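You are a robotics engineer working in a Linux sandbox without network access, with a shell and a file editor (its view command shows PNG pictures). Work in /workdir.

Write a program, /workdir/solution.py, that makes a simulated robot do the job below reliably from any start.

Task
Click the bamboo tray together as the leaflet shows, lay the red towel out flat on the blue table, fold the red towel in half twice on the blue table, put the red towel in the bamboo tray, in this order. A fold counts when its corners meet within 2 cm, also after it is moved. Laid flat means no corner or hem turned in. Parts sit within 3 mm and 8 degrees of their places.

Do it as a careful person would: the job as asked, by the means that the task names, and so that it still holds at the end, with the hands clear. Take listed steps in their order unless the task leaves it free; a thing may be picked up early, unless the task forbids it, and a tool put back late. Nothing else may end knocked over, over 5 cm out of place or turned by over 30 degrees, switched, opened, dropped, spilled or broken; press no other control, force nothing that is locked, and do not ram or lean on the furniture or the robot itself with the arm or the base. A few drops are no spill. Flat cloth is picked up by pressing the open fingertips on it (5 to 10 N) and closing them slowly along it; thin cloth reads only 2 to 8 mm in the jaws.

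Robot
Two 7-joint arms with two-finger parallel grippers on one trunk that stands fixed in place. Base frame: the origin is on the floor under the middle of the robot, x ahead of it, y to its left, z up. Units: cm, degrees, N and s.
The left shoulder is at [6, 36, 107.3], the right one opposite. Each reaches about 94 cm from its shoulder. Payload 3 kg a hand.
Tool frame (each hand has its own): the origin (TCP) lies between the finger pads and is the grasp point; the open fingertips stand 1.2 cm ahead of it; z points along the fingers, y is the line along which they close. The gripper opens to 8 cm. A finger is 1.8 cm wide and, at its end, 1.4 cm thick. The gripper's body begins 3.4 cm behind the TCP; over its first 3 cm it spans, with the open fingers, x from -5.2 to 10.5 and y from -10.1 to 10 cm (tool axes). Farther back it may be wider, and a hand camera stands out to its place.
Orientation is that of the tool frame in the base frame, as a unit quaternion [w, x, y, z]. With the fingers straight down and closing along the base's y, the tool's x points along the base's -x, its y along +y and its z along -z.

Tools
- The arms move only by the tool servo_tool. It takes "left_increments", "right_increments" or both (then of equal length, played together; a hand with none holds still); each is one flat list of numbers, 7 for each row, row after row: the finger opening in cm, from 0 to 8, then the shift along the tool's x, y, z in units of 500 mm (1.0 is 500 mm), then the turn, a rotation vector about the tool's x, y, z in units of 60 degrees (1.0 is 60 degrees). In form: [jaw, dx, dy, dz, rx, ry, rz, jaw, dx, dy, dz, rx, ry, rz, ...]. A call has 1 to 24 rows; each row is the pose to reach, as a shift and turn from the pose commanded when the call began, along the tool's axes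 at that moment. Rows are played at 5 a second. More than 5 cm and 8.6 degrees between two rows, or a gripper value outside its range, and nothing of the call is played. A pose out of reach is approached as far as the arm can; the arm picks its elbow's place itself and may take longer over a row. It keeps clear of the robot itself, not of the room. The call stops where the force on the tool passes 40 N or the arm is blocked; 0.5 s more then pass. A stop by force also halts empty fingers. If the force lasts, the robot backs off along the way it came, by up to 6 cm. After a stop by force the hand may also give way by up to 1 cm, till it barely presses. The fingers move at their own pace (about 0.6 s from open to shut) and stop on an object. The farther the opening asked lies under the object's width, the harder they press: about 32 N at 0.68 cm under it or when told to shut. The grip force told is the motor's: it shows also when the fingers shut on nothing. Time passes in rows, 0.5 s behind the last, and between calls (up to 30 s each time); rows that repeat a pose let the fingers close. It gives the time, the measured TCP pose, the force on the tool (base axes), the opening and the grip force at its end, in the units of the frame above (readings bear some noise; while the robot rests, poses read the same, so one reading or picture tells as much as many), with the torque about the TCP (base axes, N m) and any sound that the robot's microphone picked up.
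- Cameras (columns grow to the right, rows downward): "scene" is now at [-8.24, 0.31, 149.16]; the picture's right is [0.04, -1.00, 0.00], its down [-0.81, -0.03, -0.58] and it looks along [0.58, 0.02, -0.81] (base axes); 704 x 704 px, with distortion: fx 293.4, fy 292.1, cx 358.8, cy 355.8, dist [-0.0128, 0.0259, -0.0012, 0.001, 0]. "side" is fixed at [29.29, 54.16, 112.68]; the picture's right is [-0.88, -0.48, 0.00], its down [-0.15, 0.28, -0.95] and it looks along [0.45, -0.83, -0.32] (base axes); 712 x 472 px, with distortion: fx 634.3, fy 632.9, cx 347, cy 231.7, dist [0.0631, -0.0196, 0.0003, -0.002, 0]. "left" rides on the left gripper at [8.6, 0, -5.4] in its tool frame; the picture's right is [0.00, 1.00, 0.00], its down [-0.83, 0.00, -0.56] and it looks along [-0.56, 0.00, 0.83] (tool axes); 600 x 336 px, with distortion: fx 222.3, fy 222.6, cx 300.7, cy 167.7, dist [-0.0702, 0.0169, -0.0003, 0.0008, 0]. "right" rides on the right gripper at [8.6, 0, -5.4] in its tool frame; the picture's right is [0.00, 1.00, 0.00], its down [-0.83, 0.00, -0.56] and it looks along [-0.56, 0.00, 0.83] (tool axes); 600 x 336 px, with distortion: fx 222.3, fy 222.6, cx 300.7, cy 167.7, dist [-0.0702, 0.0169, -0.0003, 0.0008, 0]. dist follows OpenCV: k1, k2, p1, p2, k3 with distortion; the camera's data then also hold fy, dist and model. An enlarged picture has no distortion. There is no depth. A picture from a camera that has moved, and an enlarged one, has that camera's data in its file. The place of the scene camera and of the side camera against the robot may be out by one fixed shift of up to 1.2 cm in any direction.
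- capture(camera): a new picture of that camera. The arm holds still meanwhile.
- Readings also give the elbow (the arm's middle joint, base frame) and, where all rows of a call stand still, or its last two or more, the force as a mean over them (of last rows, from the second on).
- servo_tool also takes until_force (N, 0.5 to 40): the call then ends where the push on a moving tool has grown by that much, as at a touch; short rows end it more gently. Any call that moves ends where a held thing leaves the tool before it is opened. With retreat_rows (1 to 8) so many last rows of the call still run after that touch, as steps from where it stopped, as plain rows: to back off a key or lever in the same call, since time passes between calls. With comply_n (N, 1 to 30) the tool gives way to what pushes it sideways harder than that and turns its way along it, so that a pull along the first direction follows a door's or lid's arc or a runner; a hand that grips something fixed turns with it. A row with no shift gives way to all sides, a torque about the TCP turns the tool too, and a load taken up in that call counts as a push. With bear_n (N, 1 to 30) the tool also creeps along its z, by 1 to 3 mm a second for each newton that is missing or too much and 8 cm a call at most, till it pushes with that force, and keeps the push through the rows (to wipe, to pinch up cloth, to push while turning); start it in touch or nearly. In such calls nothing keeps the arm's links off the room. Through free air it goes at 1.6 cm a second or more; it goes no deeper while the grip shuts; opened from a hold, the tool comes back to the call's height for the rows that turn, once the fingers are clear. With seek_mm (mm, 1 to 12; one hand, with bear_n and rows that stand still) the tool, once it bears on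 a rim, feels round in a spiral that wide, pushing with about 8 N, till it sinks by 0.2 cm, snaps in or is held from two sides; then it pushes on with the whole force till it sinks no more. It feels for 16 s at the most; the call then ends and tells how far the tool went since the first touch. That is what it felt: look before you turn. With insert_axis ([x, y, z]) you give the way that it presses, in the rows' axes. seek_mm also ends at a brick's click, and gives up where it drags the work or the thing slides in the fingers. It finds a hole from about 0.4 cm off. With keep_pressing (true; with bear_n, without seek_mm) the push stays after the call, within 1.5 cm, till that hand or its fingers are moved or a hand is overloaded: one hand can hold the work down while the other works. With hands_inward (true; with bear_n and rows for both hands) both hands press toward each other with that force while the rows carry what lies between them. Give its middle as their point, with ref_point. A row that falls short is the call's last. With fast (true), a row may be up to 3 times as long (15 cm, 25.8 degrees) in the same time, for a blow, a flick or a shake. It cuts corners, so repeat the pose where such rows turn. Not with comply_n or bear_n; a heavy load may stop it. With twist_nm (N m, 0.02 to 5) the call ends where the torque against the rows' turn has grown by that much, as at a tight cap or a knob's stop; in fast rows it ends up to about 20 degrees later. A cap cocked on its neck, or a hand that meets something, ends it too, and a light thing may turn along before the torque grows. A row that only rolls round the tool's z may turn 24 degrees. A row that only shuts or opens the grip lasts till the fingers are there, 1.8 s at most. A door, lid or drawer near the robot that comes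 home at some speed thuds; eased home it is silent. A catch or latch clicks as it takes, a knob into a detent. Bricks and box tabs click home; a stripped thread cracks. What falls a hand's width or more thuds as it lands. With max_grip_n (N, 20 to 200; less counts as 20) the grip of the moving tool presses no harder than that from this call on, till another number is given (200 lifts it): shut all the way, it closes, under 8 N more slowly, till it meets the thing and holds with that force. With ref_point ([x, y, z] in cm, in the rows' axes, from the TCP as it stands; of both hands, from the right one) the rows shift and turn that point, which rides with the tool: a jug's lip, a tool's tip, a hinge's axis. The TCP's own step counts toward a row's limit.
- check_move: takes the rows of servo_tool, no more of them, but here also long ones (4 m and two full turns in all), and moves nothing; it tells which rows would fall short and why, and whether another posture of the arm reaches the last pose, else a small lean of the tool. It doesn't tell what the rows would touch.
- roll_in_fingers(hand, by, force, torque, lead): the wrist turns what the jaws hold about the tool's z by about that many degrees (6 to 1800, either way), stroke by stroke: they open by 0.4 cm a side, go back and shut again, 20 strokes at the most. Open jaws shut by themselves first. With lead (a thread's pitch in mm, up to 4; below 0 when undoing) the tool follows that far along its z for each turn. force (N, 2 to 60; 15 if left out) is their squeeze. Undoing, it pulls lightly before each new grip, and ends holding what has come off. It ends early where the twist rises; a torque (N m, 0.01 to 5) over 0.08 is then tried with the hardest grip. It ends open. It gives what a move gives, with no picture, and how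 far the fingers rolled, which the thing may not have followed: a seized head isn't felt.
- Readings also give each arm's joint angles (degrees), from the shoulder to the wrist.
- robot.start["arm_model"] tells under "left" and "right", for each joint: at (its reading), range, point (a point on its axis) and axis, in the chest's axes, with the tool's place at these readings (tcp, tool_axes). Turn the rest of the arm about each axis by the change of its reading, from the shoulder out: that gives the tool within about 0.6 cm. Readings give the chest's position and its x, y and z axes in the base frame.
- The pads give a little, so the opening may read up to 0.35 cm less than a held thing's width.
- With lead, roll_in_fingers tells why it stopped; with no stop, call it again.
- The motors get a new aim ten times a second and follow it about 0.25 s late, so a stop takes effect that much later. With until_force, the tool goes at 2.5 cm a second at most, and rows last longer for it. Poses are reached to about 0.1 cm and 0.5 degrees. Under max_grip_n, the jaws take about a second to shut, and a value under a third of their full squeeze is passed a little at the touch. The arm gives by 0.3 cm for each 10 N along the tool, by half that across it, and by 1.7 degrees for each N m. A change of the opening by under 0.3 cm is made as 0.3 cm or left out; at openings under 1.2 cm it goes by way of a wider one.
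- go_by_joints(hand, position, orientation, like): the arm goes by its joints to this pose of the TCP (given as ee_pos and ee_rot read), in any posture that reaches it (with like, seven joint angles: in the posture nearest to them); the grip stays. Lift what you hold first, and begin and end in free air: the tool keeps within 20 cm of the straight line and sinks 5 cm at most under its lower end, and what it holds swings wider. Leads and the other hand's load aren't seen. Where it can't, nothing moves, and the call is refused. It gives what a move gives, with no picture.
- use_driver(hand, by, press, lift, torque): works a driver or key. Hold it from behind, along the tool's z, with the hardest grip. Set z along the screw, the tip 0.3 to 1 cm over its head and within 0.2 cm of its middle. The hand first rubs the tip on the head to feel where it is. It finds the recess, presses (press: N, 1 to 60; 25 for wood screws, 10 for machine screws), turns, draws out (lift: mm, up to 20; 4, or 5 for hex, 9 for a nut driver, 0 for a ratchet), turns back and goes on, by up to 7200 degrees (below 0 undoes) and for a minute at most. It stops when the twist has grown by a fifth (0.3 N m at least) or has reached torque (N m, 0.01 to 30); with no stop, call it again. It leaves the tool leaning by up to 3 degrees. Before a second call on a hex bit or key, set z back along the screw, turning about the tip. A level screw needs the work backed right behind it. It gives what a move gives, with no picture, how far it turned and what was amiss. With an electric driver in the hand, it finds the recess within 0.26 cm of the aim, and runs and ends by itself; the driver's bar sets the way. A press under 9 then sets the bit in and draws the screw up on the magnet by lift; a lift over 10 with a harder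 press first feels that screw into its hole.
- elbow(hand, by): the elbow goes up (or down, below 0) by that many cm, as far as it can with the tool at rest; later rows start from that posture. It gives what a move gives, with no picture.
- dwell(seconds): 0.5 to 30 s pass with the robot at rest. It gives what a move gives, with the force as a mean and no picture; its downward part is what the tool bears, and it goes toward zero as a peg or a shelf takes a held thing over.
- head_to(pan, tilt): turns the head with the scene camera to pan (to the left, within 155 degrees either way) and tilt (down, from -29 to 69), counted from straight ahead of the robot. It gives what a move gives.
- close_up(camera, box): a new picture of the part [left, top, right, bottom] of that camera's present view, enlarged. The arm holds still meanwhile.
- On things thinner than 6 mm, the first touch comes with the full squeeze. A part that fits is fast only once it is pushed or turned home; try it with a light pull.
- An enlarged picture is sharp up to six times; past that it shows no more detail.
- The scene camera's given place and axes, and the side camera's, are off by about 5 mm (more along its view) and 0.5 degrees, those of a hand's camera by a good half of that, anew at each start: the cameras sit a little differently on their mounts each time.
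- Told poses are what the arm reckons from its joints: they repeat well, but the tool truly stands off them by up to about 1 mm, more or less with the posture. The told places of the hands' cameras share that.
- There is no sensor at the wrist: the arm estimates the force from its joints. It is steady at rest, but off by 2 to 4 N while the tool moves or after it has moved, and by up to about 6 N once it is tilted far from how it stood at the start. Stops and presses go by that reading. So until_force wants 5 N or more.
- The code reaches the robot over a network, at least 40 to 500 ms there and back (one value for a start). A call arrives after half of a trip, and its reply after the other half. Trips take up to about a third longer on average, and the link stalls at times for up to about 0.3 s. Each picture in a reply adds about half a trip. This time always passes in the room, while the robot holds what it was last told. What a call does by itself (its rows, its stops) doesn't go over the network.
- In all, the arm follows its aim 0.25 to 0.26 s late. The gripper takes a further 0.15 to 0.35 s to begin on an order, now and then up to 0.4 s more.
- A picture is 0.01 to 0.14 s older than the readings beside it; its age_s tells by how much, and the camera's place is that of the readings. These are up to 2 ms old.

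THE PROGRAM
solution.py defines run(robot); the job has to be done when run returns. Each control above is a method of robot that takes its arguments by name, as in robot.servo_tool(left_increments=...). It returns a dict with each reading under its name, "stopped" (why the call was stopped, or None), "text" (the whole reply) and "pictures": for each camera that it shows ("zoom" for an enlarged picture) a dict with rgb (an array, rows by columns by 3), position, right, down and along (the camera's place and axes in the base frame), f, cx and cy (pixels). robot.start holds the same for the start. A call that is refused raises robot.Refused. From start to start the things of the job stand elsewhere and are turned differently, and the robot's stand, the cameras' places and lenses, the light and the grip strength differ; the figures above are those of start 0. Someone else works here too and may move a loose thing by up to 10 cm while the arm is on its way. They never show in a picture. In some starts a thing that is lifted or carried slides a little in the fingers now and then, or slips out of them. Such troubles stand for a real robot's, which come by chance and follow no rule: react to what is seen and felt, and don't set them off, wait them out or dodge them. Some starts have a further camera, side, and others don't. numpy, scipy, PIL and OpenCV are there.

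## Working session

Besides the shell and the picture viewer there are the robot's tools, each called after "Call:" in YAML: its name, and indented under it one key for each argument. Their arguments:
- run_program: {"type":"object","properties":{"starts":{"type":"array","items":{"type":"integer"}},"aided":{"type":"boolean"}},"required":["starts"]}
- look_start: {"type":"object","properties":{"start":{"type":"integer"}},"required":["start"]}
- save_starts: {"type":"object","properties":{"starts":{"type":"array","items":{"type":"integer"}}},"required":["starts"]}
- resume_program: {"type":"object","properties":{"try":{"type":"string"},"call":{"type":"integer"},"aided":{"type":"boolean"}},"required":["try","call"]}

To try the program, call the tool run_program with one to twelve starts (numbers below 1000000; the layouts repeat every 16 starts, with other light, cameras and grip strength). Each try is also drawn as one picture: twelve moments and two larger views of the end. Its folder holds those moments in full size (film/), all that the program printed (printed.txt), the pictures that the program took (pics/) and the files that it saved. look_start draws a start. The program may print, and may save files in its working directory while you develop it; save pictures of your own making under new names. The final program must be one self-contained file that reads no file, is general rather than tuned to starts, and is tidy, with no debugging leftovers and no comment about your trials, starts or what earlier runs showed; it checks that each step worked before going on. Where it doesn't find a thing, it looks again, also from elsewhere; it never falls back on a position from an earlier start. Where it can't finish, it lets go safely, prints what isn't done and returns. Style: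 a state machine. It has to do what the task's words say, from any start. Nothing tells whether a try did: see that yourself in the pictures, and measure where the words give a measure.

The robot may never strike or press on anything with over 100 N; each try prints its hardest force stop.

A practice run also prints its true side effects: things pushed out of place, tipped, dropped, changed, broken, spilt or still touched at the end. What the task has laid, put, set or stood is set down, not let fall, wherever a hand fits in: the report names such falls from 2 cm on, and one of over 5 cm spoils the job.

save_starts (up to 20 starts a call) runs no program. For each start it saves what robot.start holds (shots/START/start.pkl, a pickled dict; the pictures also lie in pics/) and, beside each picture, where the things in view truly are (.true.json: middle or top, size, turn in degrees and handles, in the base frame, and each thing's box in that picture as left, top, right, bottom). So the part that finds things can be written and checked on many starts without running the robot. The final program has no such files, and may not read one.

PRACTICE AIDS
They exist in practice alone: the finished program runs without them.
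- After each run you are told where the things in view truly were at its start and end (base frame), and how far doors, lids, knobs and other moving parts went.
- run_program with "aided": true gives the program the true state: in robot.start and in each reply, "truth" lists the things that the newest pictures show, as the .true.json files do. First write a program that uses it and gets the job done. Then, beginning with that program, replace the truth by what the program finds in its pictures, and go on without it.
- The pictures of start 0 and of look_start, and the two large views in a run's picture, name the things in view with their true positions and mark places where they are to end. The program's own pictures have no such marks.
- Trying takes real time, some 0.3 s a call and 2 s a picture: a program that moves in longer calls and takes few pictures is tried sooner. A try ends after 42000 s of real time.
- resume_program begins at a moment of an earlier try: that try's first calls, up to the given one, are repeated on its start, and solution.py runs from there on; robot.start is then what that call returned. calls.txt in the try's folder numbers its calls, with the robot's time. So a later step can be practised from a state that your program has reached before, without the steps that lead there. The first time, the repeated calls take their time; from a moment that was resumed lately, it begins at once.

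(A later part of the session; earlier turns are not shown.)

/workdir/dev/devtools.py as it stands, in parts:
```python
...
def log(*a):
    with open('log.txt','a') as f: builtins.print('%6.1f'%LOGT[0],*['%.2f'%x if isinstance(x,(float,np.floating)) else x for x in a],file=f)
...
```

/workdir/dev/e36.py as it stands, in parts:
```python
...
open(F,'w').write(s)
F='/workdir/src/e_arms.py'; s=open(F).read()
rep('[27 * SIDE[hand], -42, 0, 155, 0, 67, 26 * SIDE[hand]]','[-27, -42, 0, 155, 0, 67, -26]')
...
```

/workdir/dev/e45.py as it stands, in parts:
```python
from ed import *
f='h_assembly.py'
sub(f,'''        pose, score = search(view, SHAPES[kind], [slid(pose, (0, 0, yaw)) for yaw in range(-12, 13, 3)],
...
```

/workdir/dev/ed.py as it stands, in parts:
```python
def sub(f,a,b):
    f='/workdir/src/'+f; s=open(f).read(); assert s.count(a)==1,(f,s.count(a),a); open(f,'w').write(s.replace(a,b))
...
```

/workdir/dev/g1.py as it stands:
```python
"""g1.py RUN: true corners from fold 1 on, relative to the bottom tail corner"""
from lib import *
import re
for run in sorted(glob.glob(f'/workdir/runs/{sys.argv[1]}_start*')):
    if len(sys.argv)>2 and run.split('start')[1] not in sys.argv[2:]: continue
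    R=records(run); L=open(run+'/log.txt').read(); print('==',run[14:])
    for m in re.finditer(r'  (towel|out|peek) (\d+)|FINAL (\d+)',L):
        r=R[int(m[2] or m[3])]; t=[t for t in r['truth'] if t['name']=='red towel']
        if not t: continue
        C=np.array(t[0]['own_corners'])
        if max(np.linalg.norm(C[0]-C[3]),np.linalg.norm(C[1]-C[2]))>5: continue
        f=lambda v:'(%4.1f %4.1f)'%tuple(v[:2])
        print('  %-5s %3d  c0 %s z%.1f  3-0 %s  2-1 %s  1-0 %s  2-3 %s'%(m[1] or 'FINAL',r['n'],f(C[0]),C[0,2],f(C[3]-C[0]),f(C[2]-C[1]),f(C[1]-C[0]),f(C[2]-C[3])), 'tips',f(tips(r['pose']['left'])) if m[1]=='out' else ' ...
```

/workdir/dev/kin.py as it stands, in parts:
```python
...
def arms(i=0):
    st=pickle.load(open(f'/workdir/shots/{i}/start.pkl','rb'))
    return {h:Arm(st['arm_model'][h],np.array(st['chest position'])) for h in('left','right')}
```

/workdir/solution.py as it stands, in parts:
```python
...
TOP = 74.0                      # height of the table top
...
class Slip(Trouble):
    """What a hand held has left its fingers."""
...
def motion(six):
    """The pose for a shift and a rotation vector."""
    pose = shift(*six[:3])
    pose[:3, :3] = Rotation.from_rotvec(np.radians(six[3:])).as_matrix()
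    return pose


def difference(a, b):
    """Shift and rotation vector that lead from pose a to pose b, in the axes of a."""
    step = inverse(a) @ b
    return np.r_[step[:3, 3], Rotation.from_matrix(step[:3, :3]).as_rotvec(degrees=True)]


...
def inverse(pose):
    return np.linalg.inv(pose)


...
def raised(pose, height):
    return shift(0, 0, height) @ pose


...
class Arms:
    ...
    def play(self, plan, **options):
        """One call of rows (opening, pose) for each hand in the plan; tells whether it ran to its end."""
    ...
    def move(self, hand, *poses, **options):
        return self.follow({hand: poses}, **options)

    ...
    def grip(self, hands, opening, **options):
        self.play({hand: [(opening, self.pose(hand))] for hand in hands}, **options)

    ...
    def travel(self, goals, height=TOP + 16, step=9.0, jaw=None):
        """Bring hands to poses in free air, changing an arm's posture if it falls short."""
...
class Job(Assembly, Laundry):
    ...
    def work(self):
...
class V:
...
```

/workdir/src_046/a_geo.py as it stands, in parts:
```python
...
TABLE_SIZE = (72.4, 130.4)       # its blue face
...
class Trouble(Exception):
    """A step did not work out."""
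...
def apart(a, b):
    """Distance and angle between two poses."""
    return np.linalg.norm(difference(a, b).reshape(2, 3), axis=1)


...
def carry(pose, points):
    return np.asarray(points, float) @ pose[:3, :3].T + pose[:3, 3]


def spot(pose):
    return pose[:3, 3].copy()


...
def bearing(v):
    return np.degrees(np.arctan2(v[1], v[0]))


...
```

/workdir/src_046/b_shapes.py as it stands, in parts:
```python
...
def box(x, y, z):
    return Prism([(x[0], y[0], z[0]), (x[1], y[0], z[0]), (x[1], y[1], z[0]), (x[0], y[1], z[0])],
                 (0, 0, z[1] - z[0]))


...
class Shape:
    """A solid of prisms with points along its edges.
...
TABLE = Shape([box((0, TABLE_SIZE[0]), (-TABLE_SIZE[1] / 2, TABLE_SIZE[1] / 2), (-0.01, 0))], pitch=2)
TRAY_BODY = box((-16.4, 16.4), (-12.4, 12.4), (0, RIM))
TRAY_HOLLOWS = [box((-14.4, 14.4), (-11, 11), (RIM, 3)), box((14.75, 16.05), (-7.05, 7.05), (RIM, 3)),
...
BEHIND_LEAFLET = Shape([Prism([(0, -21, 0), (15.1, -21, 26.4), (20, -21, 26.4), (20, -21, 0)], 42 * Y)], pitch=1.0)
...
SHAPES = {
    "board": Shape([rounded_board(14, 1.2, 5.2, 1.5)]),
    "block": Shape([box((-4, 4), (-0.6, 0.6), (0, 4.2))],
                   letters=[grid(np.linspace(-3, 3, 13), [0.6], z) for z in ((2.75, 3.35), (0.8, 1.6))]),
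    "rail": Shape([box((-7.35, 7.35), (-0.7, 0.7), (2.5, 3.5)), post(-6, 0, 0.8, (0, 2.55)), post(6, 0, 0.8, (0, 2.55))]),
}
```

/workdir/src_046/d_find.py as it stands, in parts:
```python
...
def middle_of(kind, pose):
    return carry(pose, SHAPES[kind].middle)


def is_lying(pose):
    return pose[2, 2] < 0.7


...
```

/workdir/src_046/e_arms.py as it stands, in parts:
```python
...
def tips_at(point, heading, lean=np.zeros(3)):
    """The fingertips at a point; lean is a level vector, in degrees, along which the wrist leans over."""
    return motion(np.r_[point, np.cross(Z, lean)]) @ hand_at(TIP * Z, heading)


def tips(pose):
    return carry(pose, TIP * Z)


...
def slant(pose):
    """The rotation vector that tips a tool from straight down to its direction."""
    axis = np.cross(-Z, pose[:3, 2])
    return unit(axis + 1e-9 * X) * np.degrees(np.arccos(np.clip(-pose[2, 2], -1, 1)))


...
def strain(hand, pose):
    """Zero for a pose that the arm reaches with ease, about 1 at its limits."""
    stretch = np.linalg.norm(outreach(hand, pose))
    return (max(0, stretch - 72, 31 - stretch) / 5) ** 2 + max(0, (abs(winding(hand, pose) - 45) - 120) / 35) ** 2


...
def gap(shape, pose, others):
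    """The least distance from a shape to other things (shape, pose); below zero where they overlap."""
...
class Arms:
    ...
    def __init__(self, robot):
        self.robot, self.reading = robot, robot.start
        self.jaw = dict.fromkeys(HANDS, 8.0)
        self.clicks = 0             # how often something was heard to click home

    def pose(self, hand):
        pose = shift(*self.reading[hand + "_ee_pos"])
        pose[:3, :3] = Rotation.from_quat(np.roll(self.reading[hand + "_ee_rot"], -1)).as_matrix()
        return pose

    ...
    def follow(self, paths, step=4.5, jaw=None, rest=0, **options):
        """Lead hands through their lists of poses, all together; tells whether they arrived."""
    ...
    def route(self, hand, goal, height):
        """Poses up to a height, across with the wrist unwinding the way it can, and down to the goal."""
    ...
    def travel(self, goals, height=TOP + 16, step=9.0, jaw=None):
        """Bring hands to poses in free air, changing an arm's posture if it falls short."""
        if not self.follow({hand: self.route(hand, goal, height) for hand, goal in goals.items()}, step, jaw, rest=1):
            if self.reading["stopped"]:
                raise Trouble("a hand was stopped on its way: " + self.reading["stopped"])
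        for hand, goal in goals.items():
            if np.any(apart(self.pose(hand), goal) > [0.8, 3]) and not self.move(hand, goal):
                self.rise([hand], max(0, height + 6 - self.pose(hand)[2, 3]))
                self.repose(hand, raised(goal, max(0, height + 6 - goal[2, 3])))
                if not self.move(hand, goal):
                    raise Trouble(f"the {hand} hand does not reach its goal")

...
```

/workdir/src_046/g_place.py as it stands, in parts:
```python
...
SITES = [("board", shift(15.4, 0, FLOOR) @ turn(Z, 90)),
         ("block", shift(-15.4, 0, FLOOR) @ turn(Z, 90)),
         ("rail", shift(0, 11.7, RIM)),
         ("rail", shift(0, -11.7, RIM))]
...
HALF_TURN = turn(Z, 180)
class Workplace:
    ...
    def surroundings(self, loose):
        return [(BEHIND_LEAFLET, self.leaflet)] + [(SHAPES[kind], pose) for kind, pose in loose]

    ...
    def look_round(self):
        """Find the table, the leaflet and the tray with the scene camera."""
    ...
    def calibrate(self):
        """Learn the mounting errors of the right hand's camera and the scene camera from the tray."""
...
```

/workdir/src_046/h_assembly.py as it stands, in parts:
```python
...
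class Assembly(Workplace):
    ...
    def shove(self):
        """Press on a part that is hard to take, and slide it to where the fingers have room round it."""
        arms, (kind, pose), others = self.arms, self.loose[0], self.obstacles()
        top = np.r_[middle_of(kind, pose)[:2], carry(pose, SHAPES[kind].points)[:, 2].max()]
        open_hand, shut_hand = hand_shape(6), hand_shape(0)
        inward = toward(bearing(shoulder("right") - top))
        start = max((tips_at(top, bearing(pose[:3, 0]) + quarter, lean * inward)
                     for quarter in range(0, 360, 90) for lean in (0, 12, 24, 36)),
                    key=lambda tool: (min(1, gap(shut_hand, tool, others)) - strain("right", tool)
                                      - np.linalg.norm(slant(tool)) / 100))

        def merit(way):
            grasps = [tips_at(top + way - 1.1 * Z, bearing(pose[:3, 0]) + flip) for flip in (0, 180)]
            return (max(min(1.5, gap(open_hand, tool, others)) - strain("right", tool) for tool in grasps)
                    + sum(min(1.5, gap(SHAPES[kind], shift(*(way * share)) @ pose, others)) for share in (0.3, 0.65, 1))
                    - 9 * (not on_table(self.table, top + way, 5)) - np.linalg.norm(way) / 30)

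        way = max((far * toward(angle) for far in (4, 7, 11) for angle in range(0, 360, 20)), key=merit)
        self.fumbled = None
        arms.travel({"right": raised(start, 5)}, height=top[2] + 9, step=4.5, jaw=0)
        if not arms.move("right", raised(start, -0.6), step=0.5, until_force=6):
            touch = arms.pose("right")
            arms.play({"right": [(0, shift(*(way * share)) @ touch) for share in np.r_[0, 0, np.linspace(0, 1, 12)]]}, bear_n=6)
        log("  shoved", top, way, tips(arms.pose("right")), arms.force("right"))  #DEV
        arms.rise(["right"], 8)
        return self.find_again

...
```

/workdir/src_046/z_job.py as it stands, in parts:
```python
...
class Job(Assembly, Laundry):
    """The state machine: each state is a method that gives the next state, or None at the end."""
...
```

View /workdir/dev/m.png

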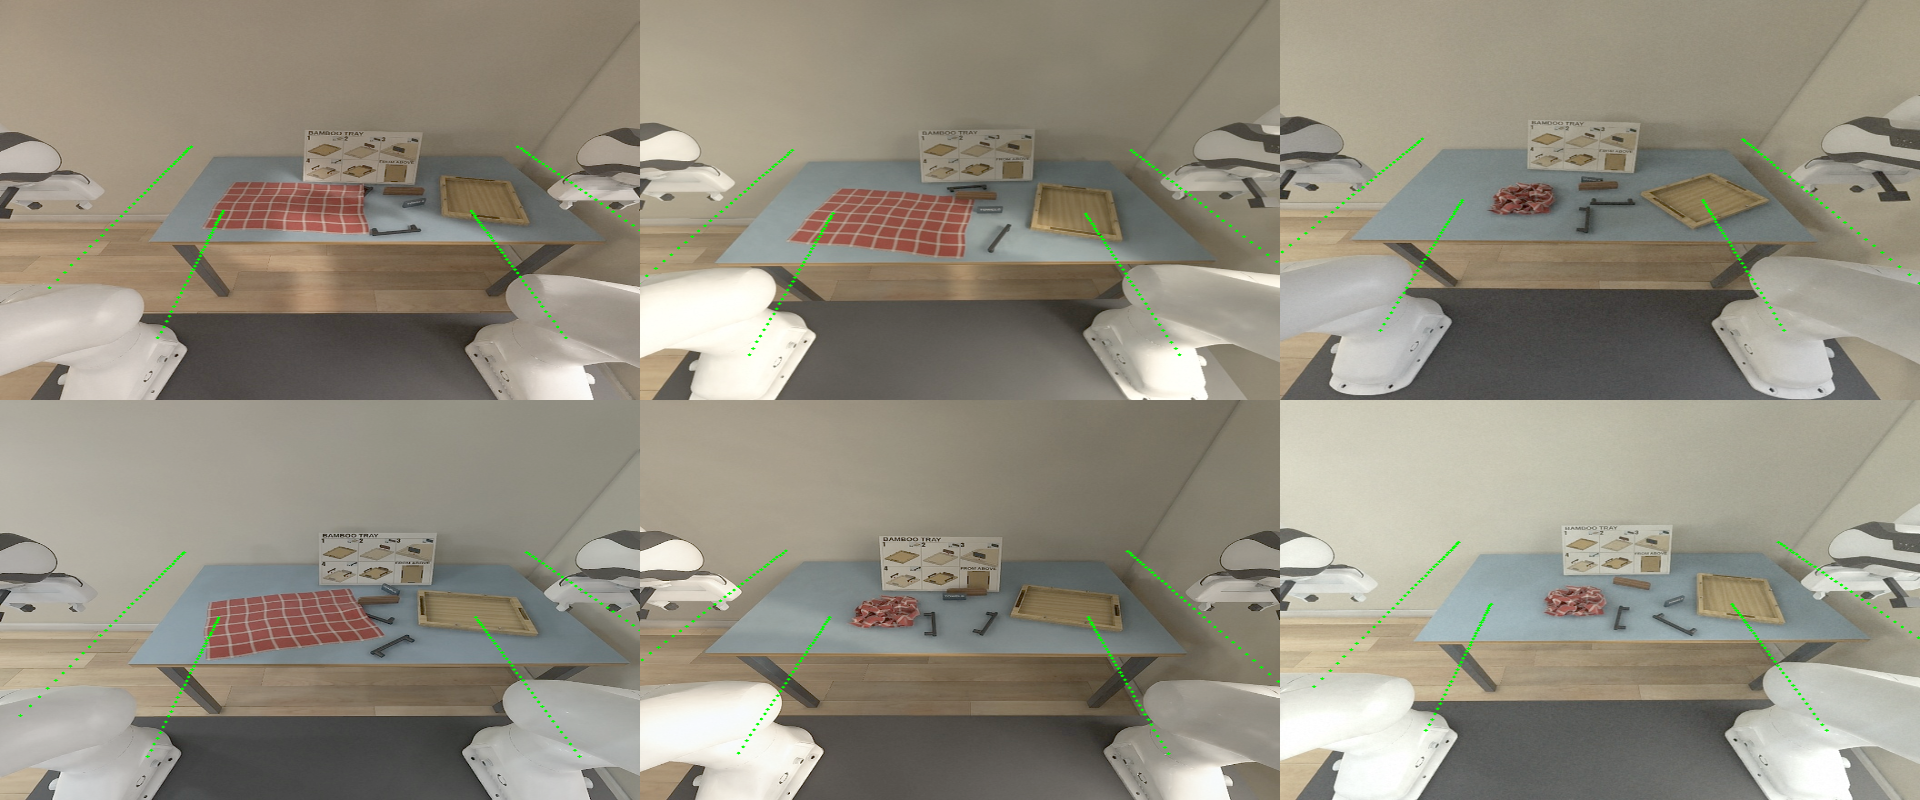

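```bash
cd /workdir/dev; cat > e46.py <<'E'
from ed import *
sub('b_shapes.py','''TRAY_BODY = box(''','''ROOM_WALL = Shape([box((-40, TABLE_SIZE[0]), (-120, -TABLE_SIZE[1] / 2 - 12), (0, 80))], pitch=20)     # in the table's frame
TRAY_BODY = box(''')
sub('g_place.py','''return [(BEHIND_LEAFLET, self.leaflet)] +''','''return [(BEHIND_LEAFLET, self.leaflet), (ROOM_WALL, self.table)] +''')
f='e_arms.py'
sub(f,'''        self.clicks = 0             # how often something was heard to click home
''','''        self.clicks = 0             # how often something was heard to click home
        self.barred = []            # goals on the way to which a hand has met something
''')
sub(f,'''        """Bring hands to poses in free air, changing an arm's posture if it falls short."""
        if not self.follow({hand: self.route(hand, goal, height) for hand, goal in goals.items()}, step, jaw, rest=1):
            if self.reading["stopped"]:
                raise Trouble("a hand was stopped on its way: " + self.reading["stopped"])
''','''        """Bring hands to poses in free air, changing an arm's posture if it falls short; feel along a barred way."""
        wary = any(apart(goal, other)[0] < 10 for goal in goals.values() for other in self.barred)
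        pace = {"step": 2.5, "until_force": 15} if wary else {"step": step}
        arrived = self.follow({hand: self.route(hand, goal, height) for hand, goal in goals.items()}, jaw=jaw, rest=1, **pace)
        if not arrived and self.reading["stopped"]:
            self.barred += goals.values()
            raise Trouble("a hand was stopped on its way: " + self.reading["stopped"])
''')
f='h_assembly.py'
sub(f,'''        top = np.r_[middle_of(kind, pose)[:2], carry(pose, SHAPES[kind].points)[:, 2].max()]
''','''        top, *feet = (np.r_[carry(pose, prism.middle)[:2], carry(pose, prism.corners)[:, 2].max()] for prism in SHAPES[kind].prisms)
''')
sub(f,'''        start = max((tips_at(top, bearing(pose[:3, 0]) + quarter, lean * inward)
                     for quarter in range(0, 360, 90) for lean in (0, 12, 24, 36)),
                    key=lambda tool: (min(1, gap(shut_hand, tool, others)) - strain("right", tool)
                                      - np.linalg.norm(slant(tool)) / 100))
''','''        start = max((tips_at(point, bearing(pose[:3, 0]) + quarter, lean * inward) for point in [top] + feet * int(is_lying(pose))
                     for quarter in range(0, 360, 90) for lean in (0, 12, 24, 36)),
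                    key=lambda tool: (min(1, gap(shut_hand, tool, others)) - strain("right", tool)
                                      - np.linalg.norm(slant(tool)) / 100 - np.linalg.norm(tips(tool) - top) / 25))
''')
sub(f,'''        log("  shoved", top, way,''','''        log("  shoved", top, tips(start), slant(start), gap(shut_hand, start, others), way,''')
E
python3 e46.py; cat > x3.py <<'E'
def run(robot):
    job=Job(robot); arms=job.arms
    try:
        job.look_round(); job.calibrate()
        if spot(job.tray@SITES[0][1])[0]>spot(job.tray)[0]: job.tray=job.tray@HALF_TURN
        job.seated=[0,1,min((2,3),key=lambda k:spot(job.tray@SITES[k][1])[1])]
        state=job.find_parts; n=0
        while state not in (job.stand_up,job.align) and n<14:
            log('==',state.__name__); n+=1
            try: state=state()
            except Trouble as t: log('TROUBLE',t); state=job.recover
        log('reached',state.__name__)
    except Exception as e: log(traceback.format_exc()[-700:])
E
python3 dry.py q 2>&1 | tail -2 | cut -c1-200; cd ..; python3 dev/build.py x3.py; cat dev/devtools.py | head -80
```

```text
== stow 182
182 {('lay_out', 'left'): (np.float64(6.0), array([28., 25., 79.]), 63), ('lay_out', 'right'): (np.float64(3.7), array([ 28., -21.,  79.]), 55), ('judge_towel', 'left'): (np.float64(0.5), array([30., 
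import builtins, pickle, os, traceback
np.set_printoptions(precision=2,suppress=True,linewidth=220)
LOGT=[0]
def log(*a):
    with open('log.txt','a') as f: builtins.print('%6.1f'%LOGT[0],*['%.2f'%x if isinstance(x,(float,np.floating)) else x for x in a],file=f)
def extra(r): return [l[:110] for l in r['text'].split('\n') if l and not l.startswith(('stops so far','left_','right_','t:','chest','head','left j','right j','truth'))]
def note(arms,plan,options):
    r=arms.reading; LOGT[0]=r['t']; e=extra(r)
    bad=[(h,apart(arms.pose(h),rows[-1][1])) for h,rows in plan.items() if np.any(apart(arms.pose(h),rows[-1][1])>[.8,3])]
    expected=isinstance(options,dict) and ('until_force' in options or 'seek_mm' in options or 'bear_n' in options)
    if expected: e=[l for l in e if 'heard' in l or 'short' in l or 'left the' in l or 'its limit' in l or 'leant' in l or 'blocked' in l]; bad=[]
    if e or bad or options=='joints':
        log('     !',options,e,bad,[(h,r[h+'_ee_pos'],np.round(r[h+'_joint angles']).astype(int).tolist()) for h in (plan or HANDS)] if bad or options=='joints' else '')
TRUTH={}; NPIC=[0]
def keep(eyes,camera,view,r):
    LOGT[0]=eyes.arms.reading['t']; NPIC[0]+=1
    z=dict(r['pictures']['zoom']); z['rgb']=cv2.imencode('.jpg',z['rgb'],[1,95])[1]
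    view.n=NPIC[0]; view.truth=r.get('truth',[])
    with open('views.pkl','ab') as f: pickle.dump(dict(n=NPIC[0],t=LOGT[0],camera=camera,pic=z,error=eyes.error[camera],tint=view.tint,truth=view.truth,pose={h:eyes.arms.pose(h) for h in HANDS},width={h:eyes.arms.width(h) for h in HANDS}),f)
DEVNAMES={'board':'back board','block':'name block','rail':'black side rail','tray':'bamboo tray'}
def versus(view,kind,pose):
    sh=TRAY if kind=='tray' else SHAPES[kind]; c=carry(pose,(sh.low+sh.high)/2+[0,0,.38*(kind=='tray')])
    ts=[t for t in view.truth if t['name']==DEVNAMES[kind] and 'centre' in t]
    if not ts: return ''
    t=min(ts,key=lambda t:np.linalg.norm(t['centre']-c))
    return 'err %s yaw %.1f tilt %s/%.1f'%(pose[:3,:3].T@(c-t['centre']),wrap(bearing(pose[:,0])-t['yaw']-90*(kind in('rail','tray')),0,180),t['tilt'],np.degrees(np.arccos(np.clip(pose[2,2],-1,1))))
def true_towel(view):
    for t in view.truth:
        if t['name']=='red towel':
            C=np.array(t['own_corners']); g=[round(float(np.linalg.norm(C[i]-C[j])),1) for i in range(4) for j in range(i)]
            return C.ravel().round(1).tolist(),t['top_z'],t['lies_open'],*(['GAPS',g] if min(g)<5 else [])
    return ()
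class V:
    press=10; loss=7.2; back=0.15; unpinch=1; along=3.0; across=4.5; far=10.0; near=-5.3; x1=57; z1=20; x2=60; peeks=True
    @staticmethod
    def peek(job,hand=None):
        if not V.peeks: return
        if hand: view=job.eyes.take(hand,(170,110,430,336))
        else: view=job.eyes.take('scene',(130,80,570,520))
        log('   peek',view.n,[tips(job.arms.pose(h)) for h in HANDS],*true_towel(view))
    @staticmethod
    def tail(job):
        if not V.peeks: return
        y=tips(job.arms.pose('left'))[1]-10; view=job.eyes.scene((job.front-8,job.front+30),(y-22,y+22))
        log('   tail',view.n,*true_towel(view))
    @staticmethod
    def finish(job):
        x,y,_=spot(job.tray); view=job.eyes.scene((x-22,x+22),(y-22,y+22)); log('FINAL',view.n,spot(job.tray),*true_towel(view))
    t0=None; cap=400
    @staticmethod
    def begin(job):
        if V.t0 is None: V.t0=LOGT[0]; log('CLOTH begins')
    @staticmethod
    def over(job):
        if V.t0 is not None and LOGT[0]>V.t0+V.cap: log('CAPPED'); return True
```

Call:
resume_program:
  try: "046_start403"
  call: 206
  aided: true

```text
start 403: the program ran to its end; ended at 389 s after 6 calls; force stops 0; side effects: none; picture: runs/047_start403/film.png
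truly, at the start (base frame, cm): bamboo tray middle [64.5, -40.5, 75.7], turned 79.0 degrees; back board middle [78.5, -9.9, 76.6], turned -61.0 degrees; name block middle [50.6, -4.5, 76.2], turned -173.0 degrees; black side rail middle [58.4, -17.8, 74.8], turned -100.0 degrees; red towel middle [64.2, 21.8, 74.2], its own corners [[52.9, -6.9, 74.1], [86.9, 1.2, 74.4], [75.5, 49.8, 74.1], [41.0, 41.4, 74.1]], 100% lying open; blue table top [76.5, -5.0, 74.0], turned -90.0 degrees; bamboo tray top [64.5, -40.5, 74.6], turned 79.0 degrees
truly, at the end (base frame, cm): bamboo tray middle [62.2, -41.4, 75.7], turned 77.0 degrees; back board middle [47.2, -38.0, 77.2], turned 77.0 degrees; name block middle [77.2, -44.8, 76.7], turned -102.0 degrees; black side rail middle [63.7, -33.9, 76.3], turned 76.0 degrees; black side rail middle [59.6, -52.8, 78.2], turned 77.0 degrees; red towel middle [64.4, 33.4, 74.1], its own corners [[53.3, 4.7, 74.1], [87.4, 12.8, 74.1], [75.5, 60.2, 74.1], [41.1, 53.1, 74.1]], 100% lying open; blue table top [76.5, -5.0, 74.0], turned -90.0 degrees; bamboo tray top [62.2, -41.4, 74.6], turned 77.0 degrees
```

```bash
cd /workdir; cat runs/047_start403/log.txt | cut -c1-220; cat runs/047_start403/printed.txt | tail; cat runs/047_start403/calls.txt | tail -8
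```

```text
 381.5 table 0.80 [40.7  -7.15 74.  ] tray 1.35
 387.3 Traceback (most recent call last):
  File "solution.py", line 2165, in run
    job.look_round(); job.calibrate()
                      ~~~~~~~~~~~~~^^
  File "solution.py", line 917, in calibrate
    views.append((self.eyes.hand("right"), [self.own_hand()]))
                  ~~~~~~~~~~~~~~^^^^^^^^^
  File "solution.py", line 826, in hand
    return self.take(hand, (70, 0, 530, 258))
           ~~~~~~~~~^^^^^^^^^^^^^^^^^^^^^^^^^
  File "solution.py", line 811, in take
    height, width = self.full[camera]["rgb"].shape[:2]
                    ~~~~~~~~~^^^^^^^^
KeyError: 'right'

205 378.5 s dwell
206 378.7 s close_up
207 381.5 s servo_tool
208 382.6 s head_to
209 382.8 s capture
210 383.1 s close_up
211 387.3 s servo_tool
212 388.4 s dwell
```

```bash
cd /workdir/dev; cat > x4.py <<'E'
class Probe(Job):
    dropped=(); count=None
    def align(self):
        if len(self.seated) not in self.dropped:
            self.dropped+=(len(self.seated),); self.count=int(self.rng.choice([1,2,2]))
        return Job.align(self)
    def clear_table(self):
        Job.clear_table(self); return None
def run(robot):
    import time
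    t=time.time(); h=int(np.asarray(robot.start['pictures']['scene']['rgb'],np.int64).sum())
    V.cap=800; V.peeks=False; job=Probe(robot); job.rng=np.random.default_rng(h); arms=job.arms; travel=arms.travel
    def trap(goals,height=TOP+16,step=9.0,jaw=None):
        if job.count is not None and job.held is not None:
            job.count-=1
            if job.count==0:
                job.count=None; goal=goals['right']
                if job.rng.random()<.5: 
                    route=arms.route('right',goal,height); k=int(job.rng.integers(2,5)); arms.follow({'right':route[:k]},step)
                    arms.play({'right':[(4.0,arms.pose('right')@motion(difference(arms.pose('right'),route[k])*min(1,2/(1e-6+apart(arms.pose('right'),route[k])[0]),5/(1e-6+apart(arms.pose('right'),route[k])[1]))))]})
                else:
                    travel(goals,height,step,jaw)
                    site=job.tray@job.site[1]@inverse(job.held); s=job.rng.random()
                    arms.move('right',arms.pose('right')@motion(s*difference(arms.pose('right'),raised(site,4.5)))); arms.grip(['right'],4.0)
                log('DROP',job.kind,tips(arms.pose('right')),carry(inverse(job.tray),tips(arms.pose('right'))))
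                raise Slip('dropped')
        return travel(goals,height,step,jaw)
    arms.travel=trap
    try: job.work()
    except Exception as e: log(traceback.format_exc()[-700:])
    log('END real',time.time()-t,'cpu',time.process_time())
E
cd ..; python3 dev/build.py x4.py; python3 -m py_compile solution.py && echo ok; python3 dev/g1.py 046 2>/dev/null | tail -14 | cut -c1-200
```

```text
ok
  towel  49  c0 (42.5 23.0) z74.0  3-0 ( 0.6  0.2)  2-1 ( 0.0 -0.1)  1-0 ( 0.6  0.2)  2-3 ( 0.0 -0.1) tips 
  towel  53  c0 (42.5 23.0) z74.0  3-0 ( 0.6  0.2)  2-1 ( 0.0 -0.1)  1-0 ( 0.6  0.2)  2-3 ( 0.0 -0.1) tips 
  towel  55  c0 (49.4 -10.0) z75.0  3-0 ( 0.9  0.3)  2-1 ( 0.0  0.0)  1-0 ( 0.0  0.2)  2-3 (-0.9 -0.1) tips 
  FINAL  56  c0 (49.4 -10.0) z75.0  3-0 ( 0.9  0.3)  2-1 ( 0.0  0.0)  1-0 ( 0.0  0.2)  2-3 (-0.9 -0.1) tips 
== 046_start415
  towel  42  c0 (79.1 18.4) z74.3  3-0 (-0.5 -0.4)  2-1 (-0.6 -0.7)  1-0 (-35.0  0.5)  2-3 (-35.1  0.2) tips 
  towel  43  c0 (74.2 19.2) z74.3  3-0 (-0.5 -0.4)  2-1 (-0.5 -0.7)  1-0 (-35.2 -0.3)  2-3 (-35.2 -0.6) tips 
  out    44  c0 (44.1 19.9) z74.1  3-0 ( 0.0 -0.6)  2-1 (-0.1 -0.6)  1-0 (24.6 -1.7)  2-3 (24.5 -1.7) tips (69.1 16.9)
  out    45  c0 (43.9 19.9) z74.1  3-0 ( 0.0 -0.7)  2-1 (-0.1 -0.6)  1-0 (16.9 -0.8)  2-3 (16.8 -0.7) tips (61.5 17.8)
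  towel  46  c0 (42.9 19.7) z74.1  3-0 ( 0.0 -0.7)  2-1 (-0.3 -0.6)  1-0 ( 0.1  0.1)  2-3 (-0.2  0.2) tips 
  towel  47  c0 (38.6 19.7) z73.0  3-0 (-0.2 -0.7)  2-1 (-0.2 -0.6)  1-0 (-0.2  0.1)  2-3 (-0.2  0.2) tips 
  towel  51  c0 (38.6 19.7) z73.0  3-0 (-0.2 -0.7)  2-1 (-0.2 -0.6)  1-0 (-0.2  0.1)  2-3 (-0.2  0.2) tips 
  towel  53  c0 (44.9 -13.5) z74.7  3-0 ( 0.0 -0.8)  2-1 ( 0.0 -0.6)  1-0 ( 0.1  0.0)  2-3 ( 0.1  0.2) tips 
  FINAL  54  c0 (44.9 -13.5) z74.7  3-0 ( 0.0 -0.8)  2-1 ( 0.0 -0.6)  1-0 ( 0.1  0.0)  2-3 ( 0.1  0.2) tips 
```

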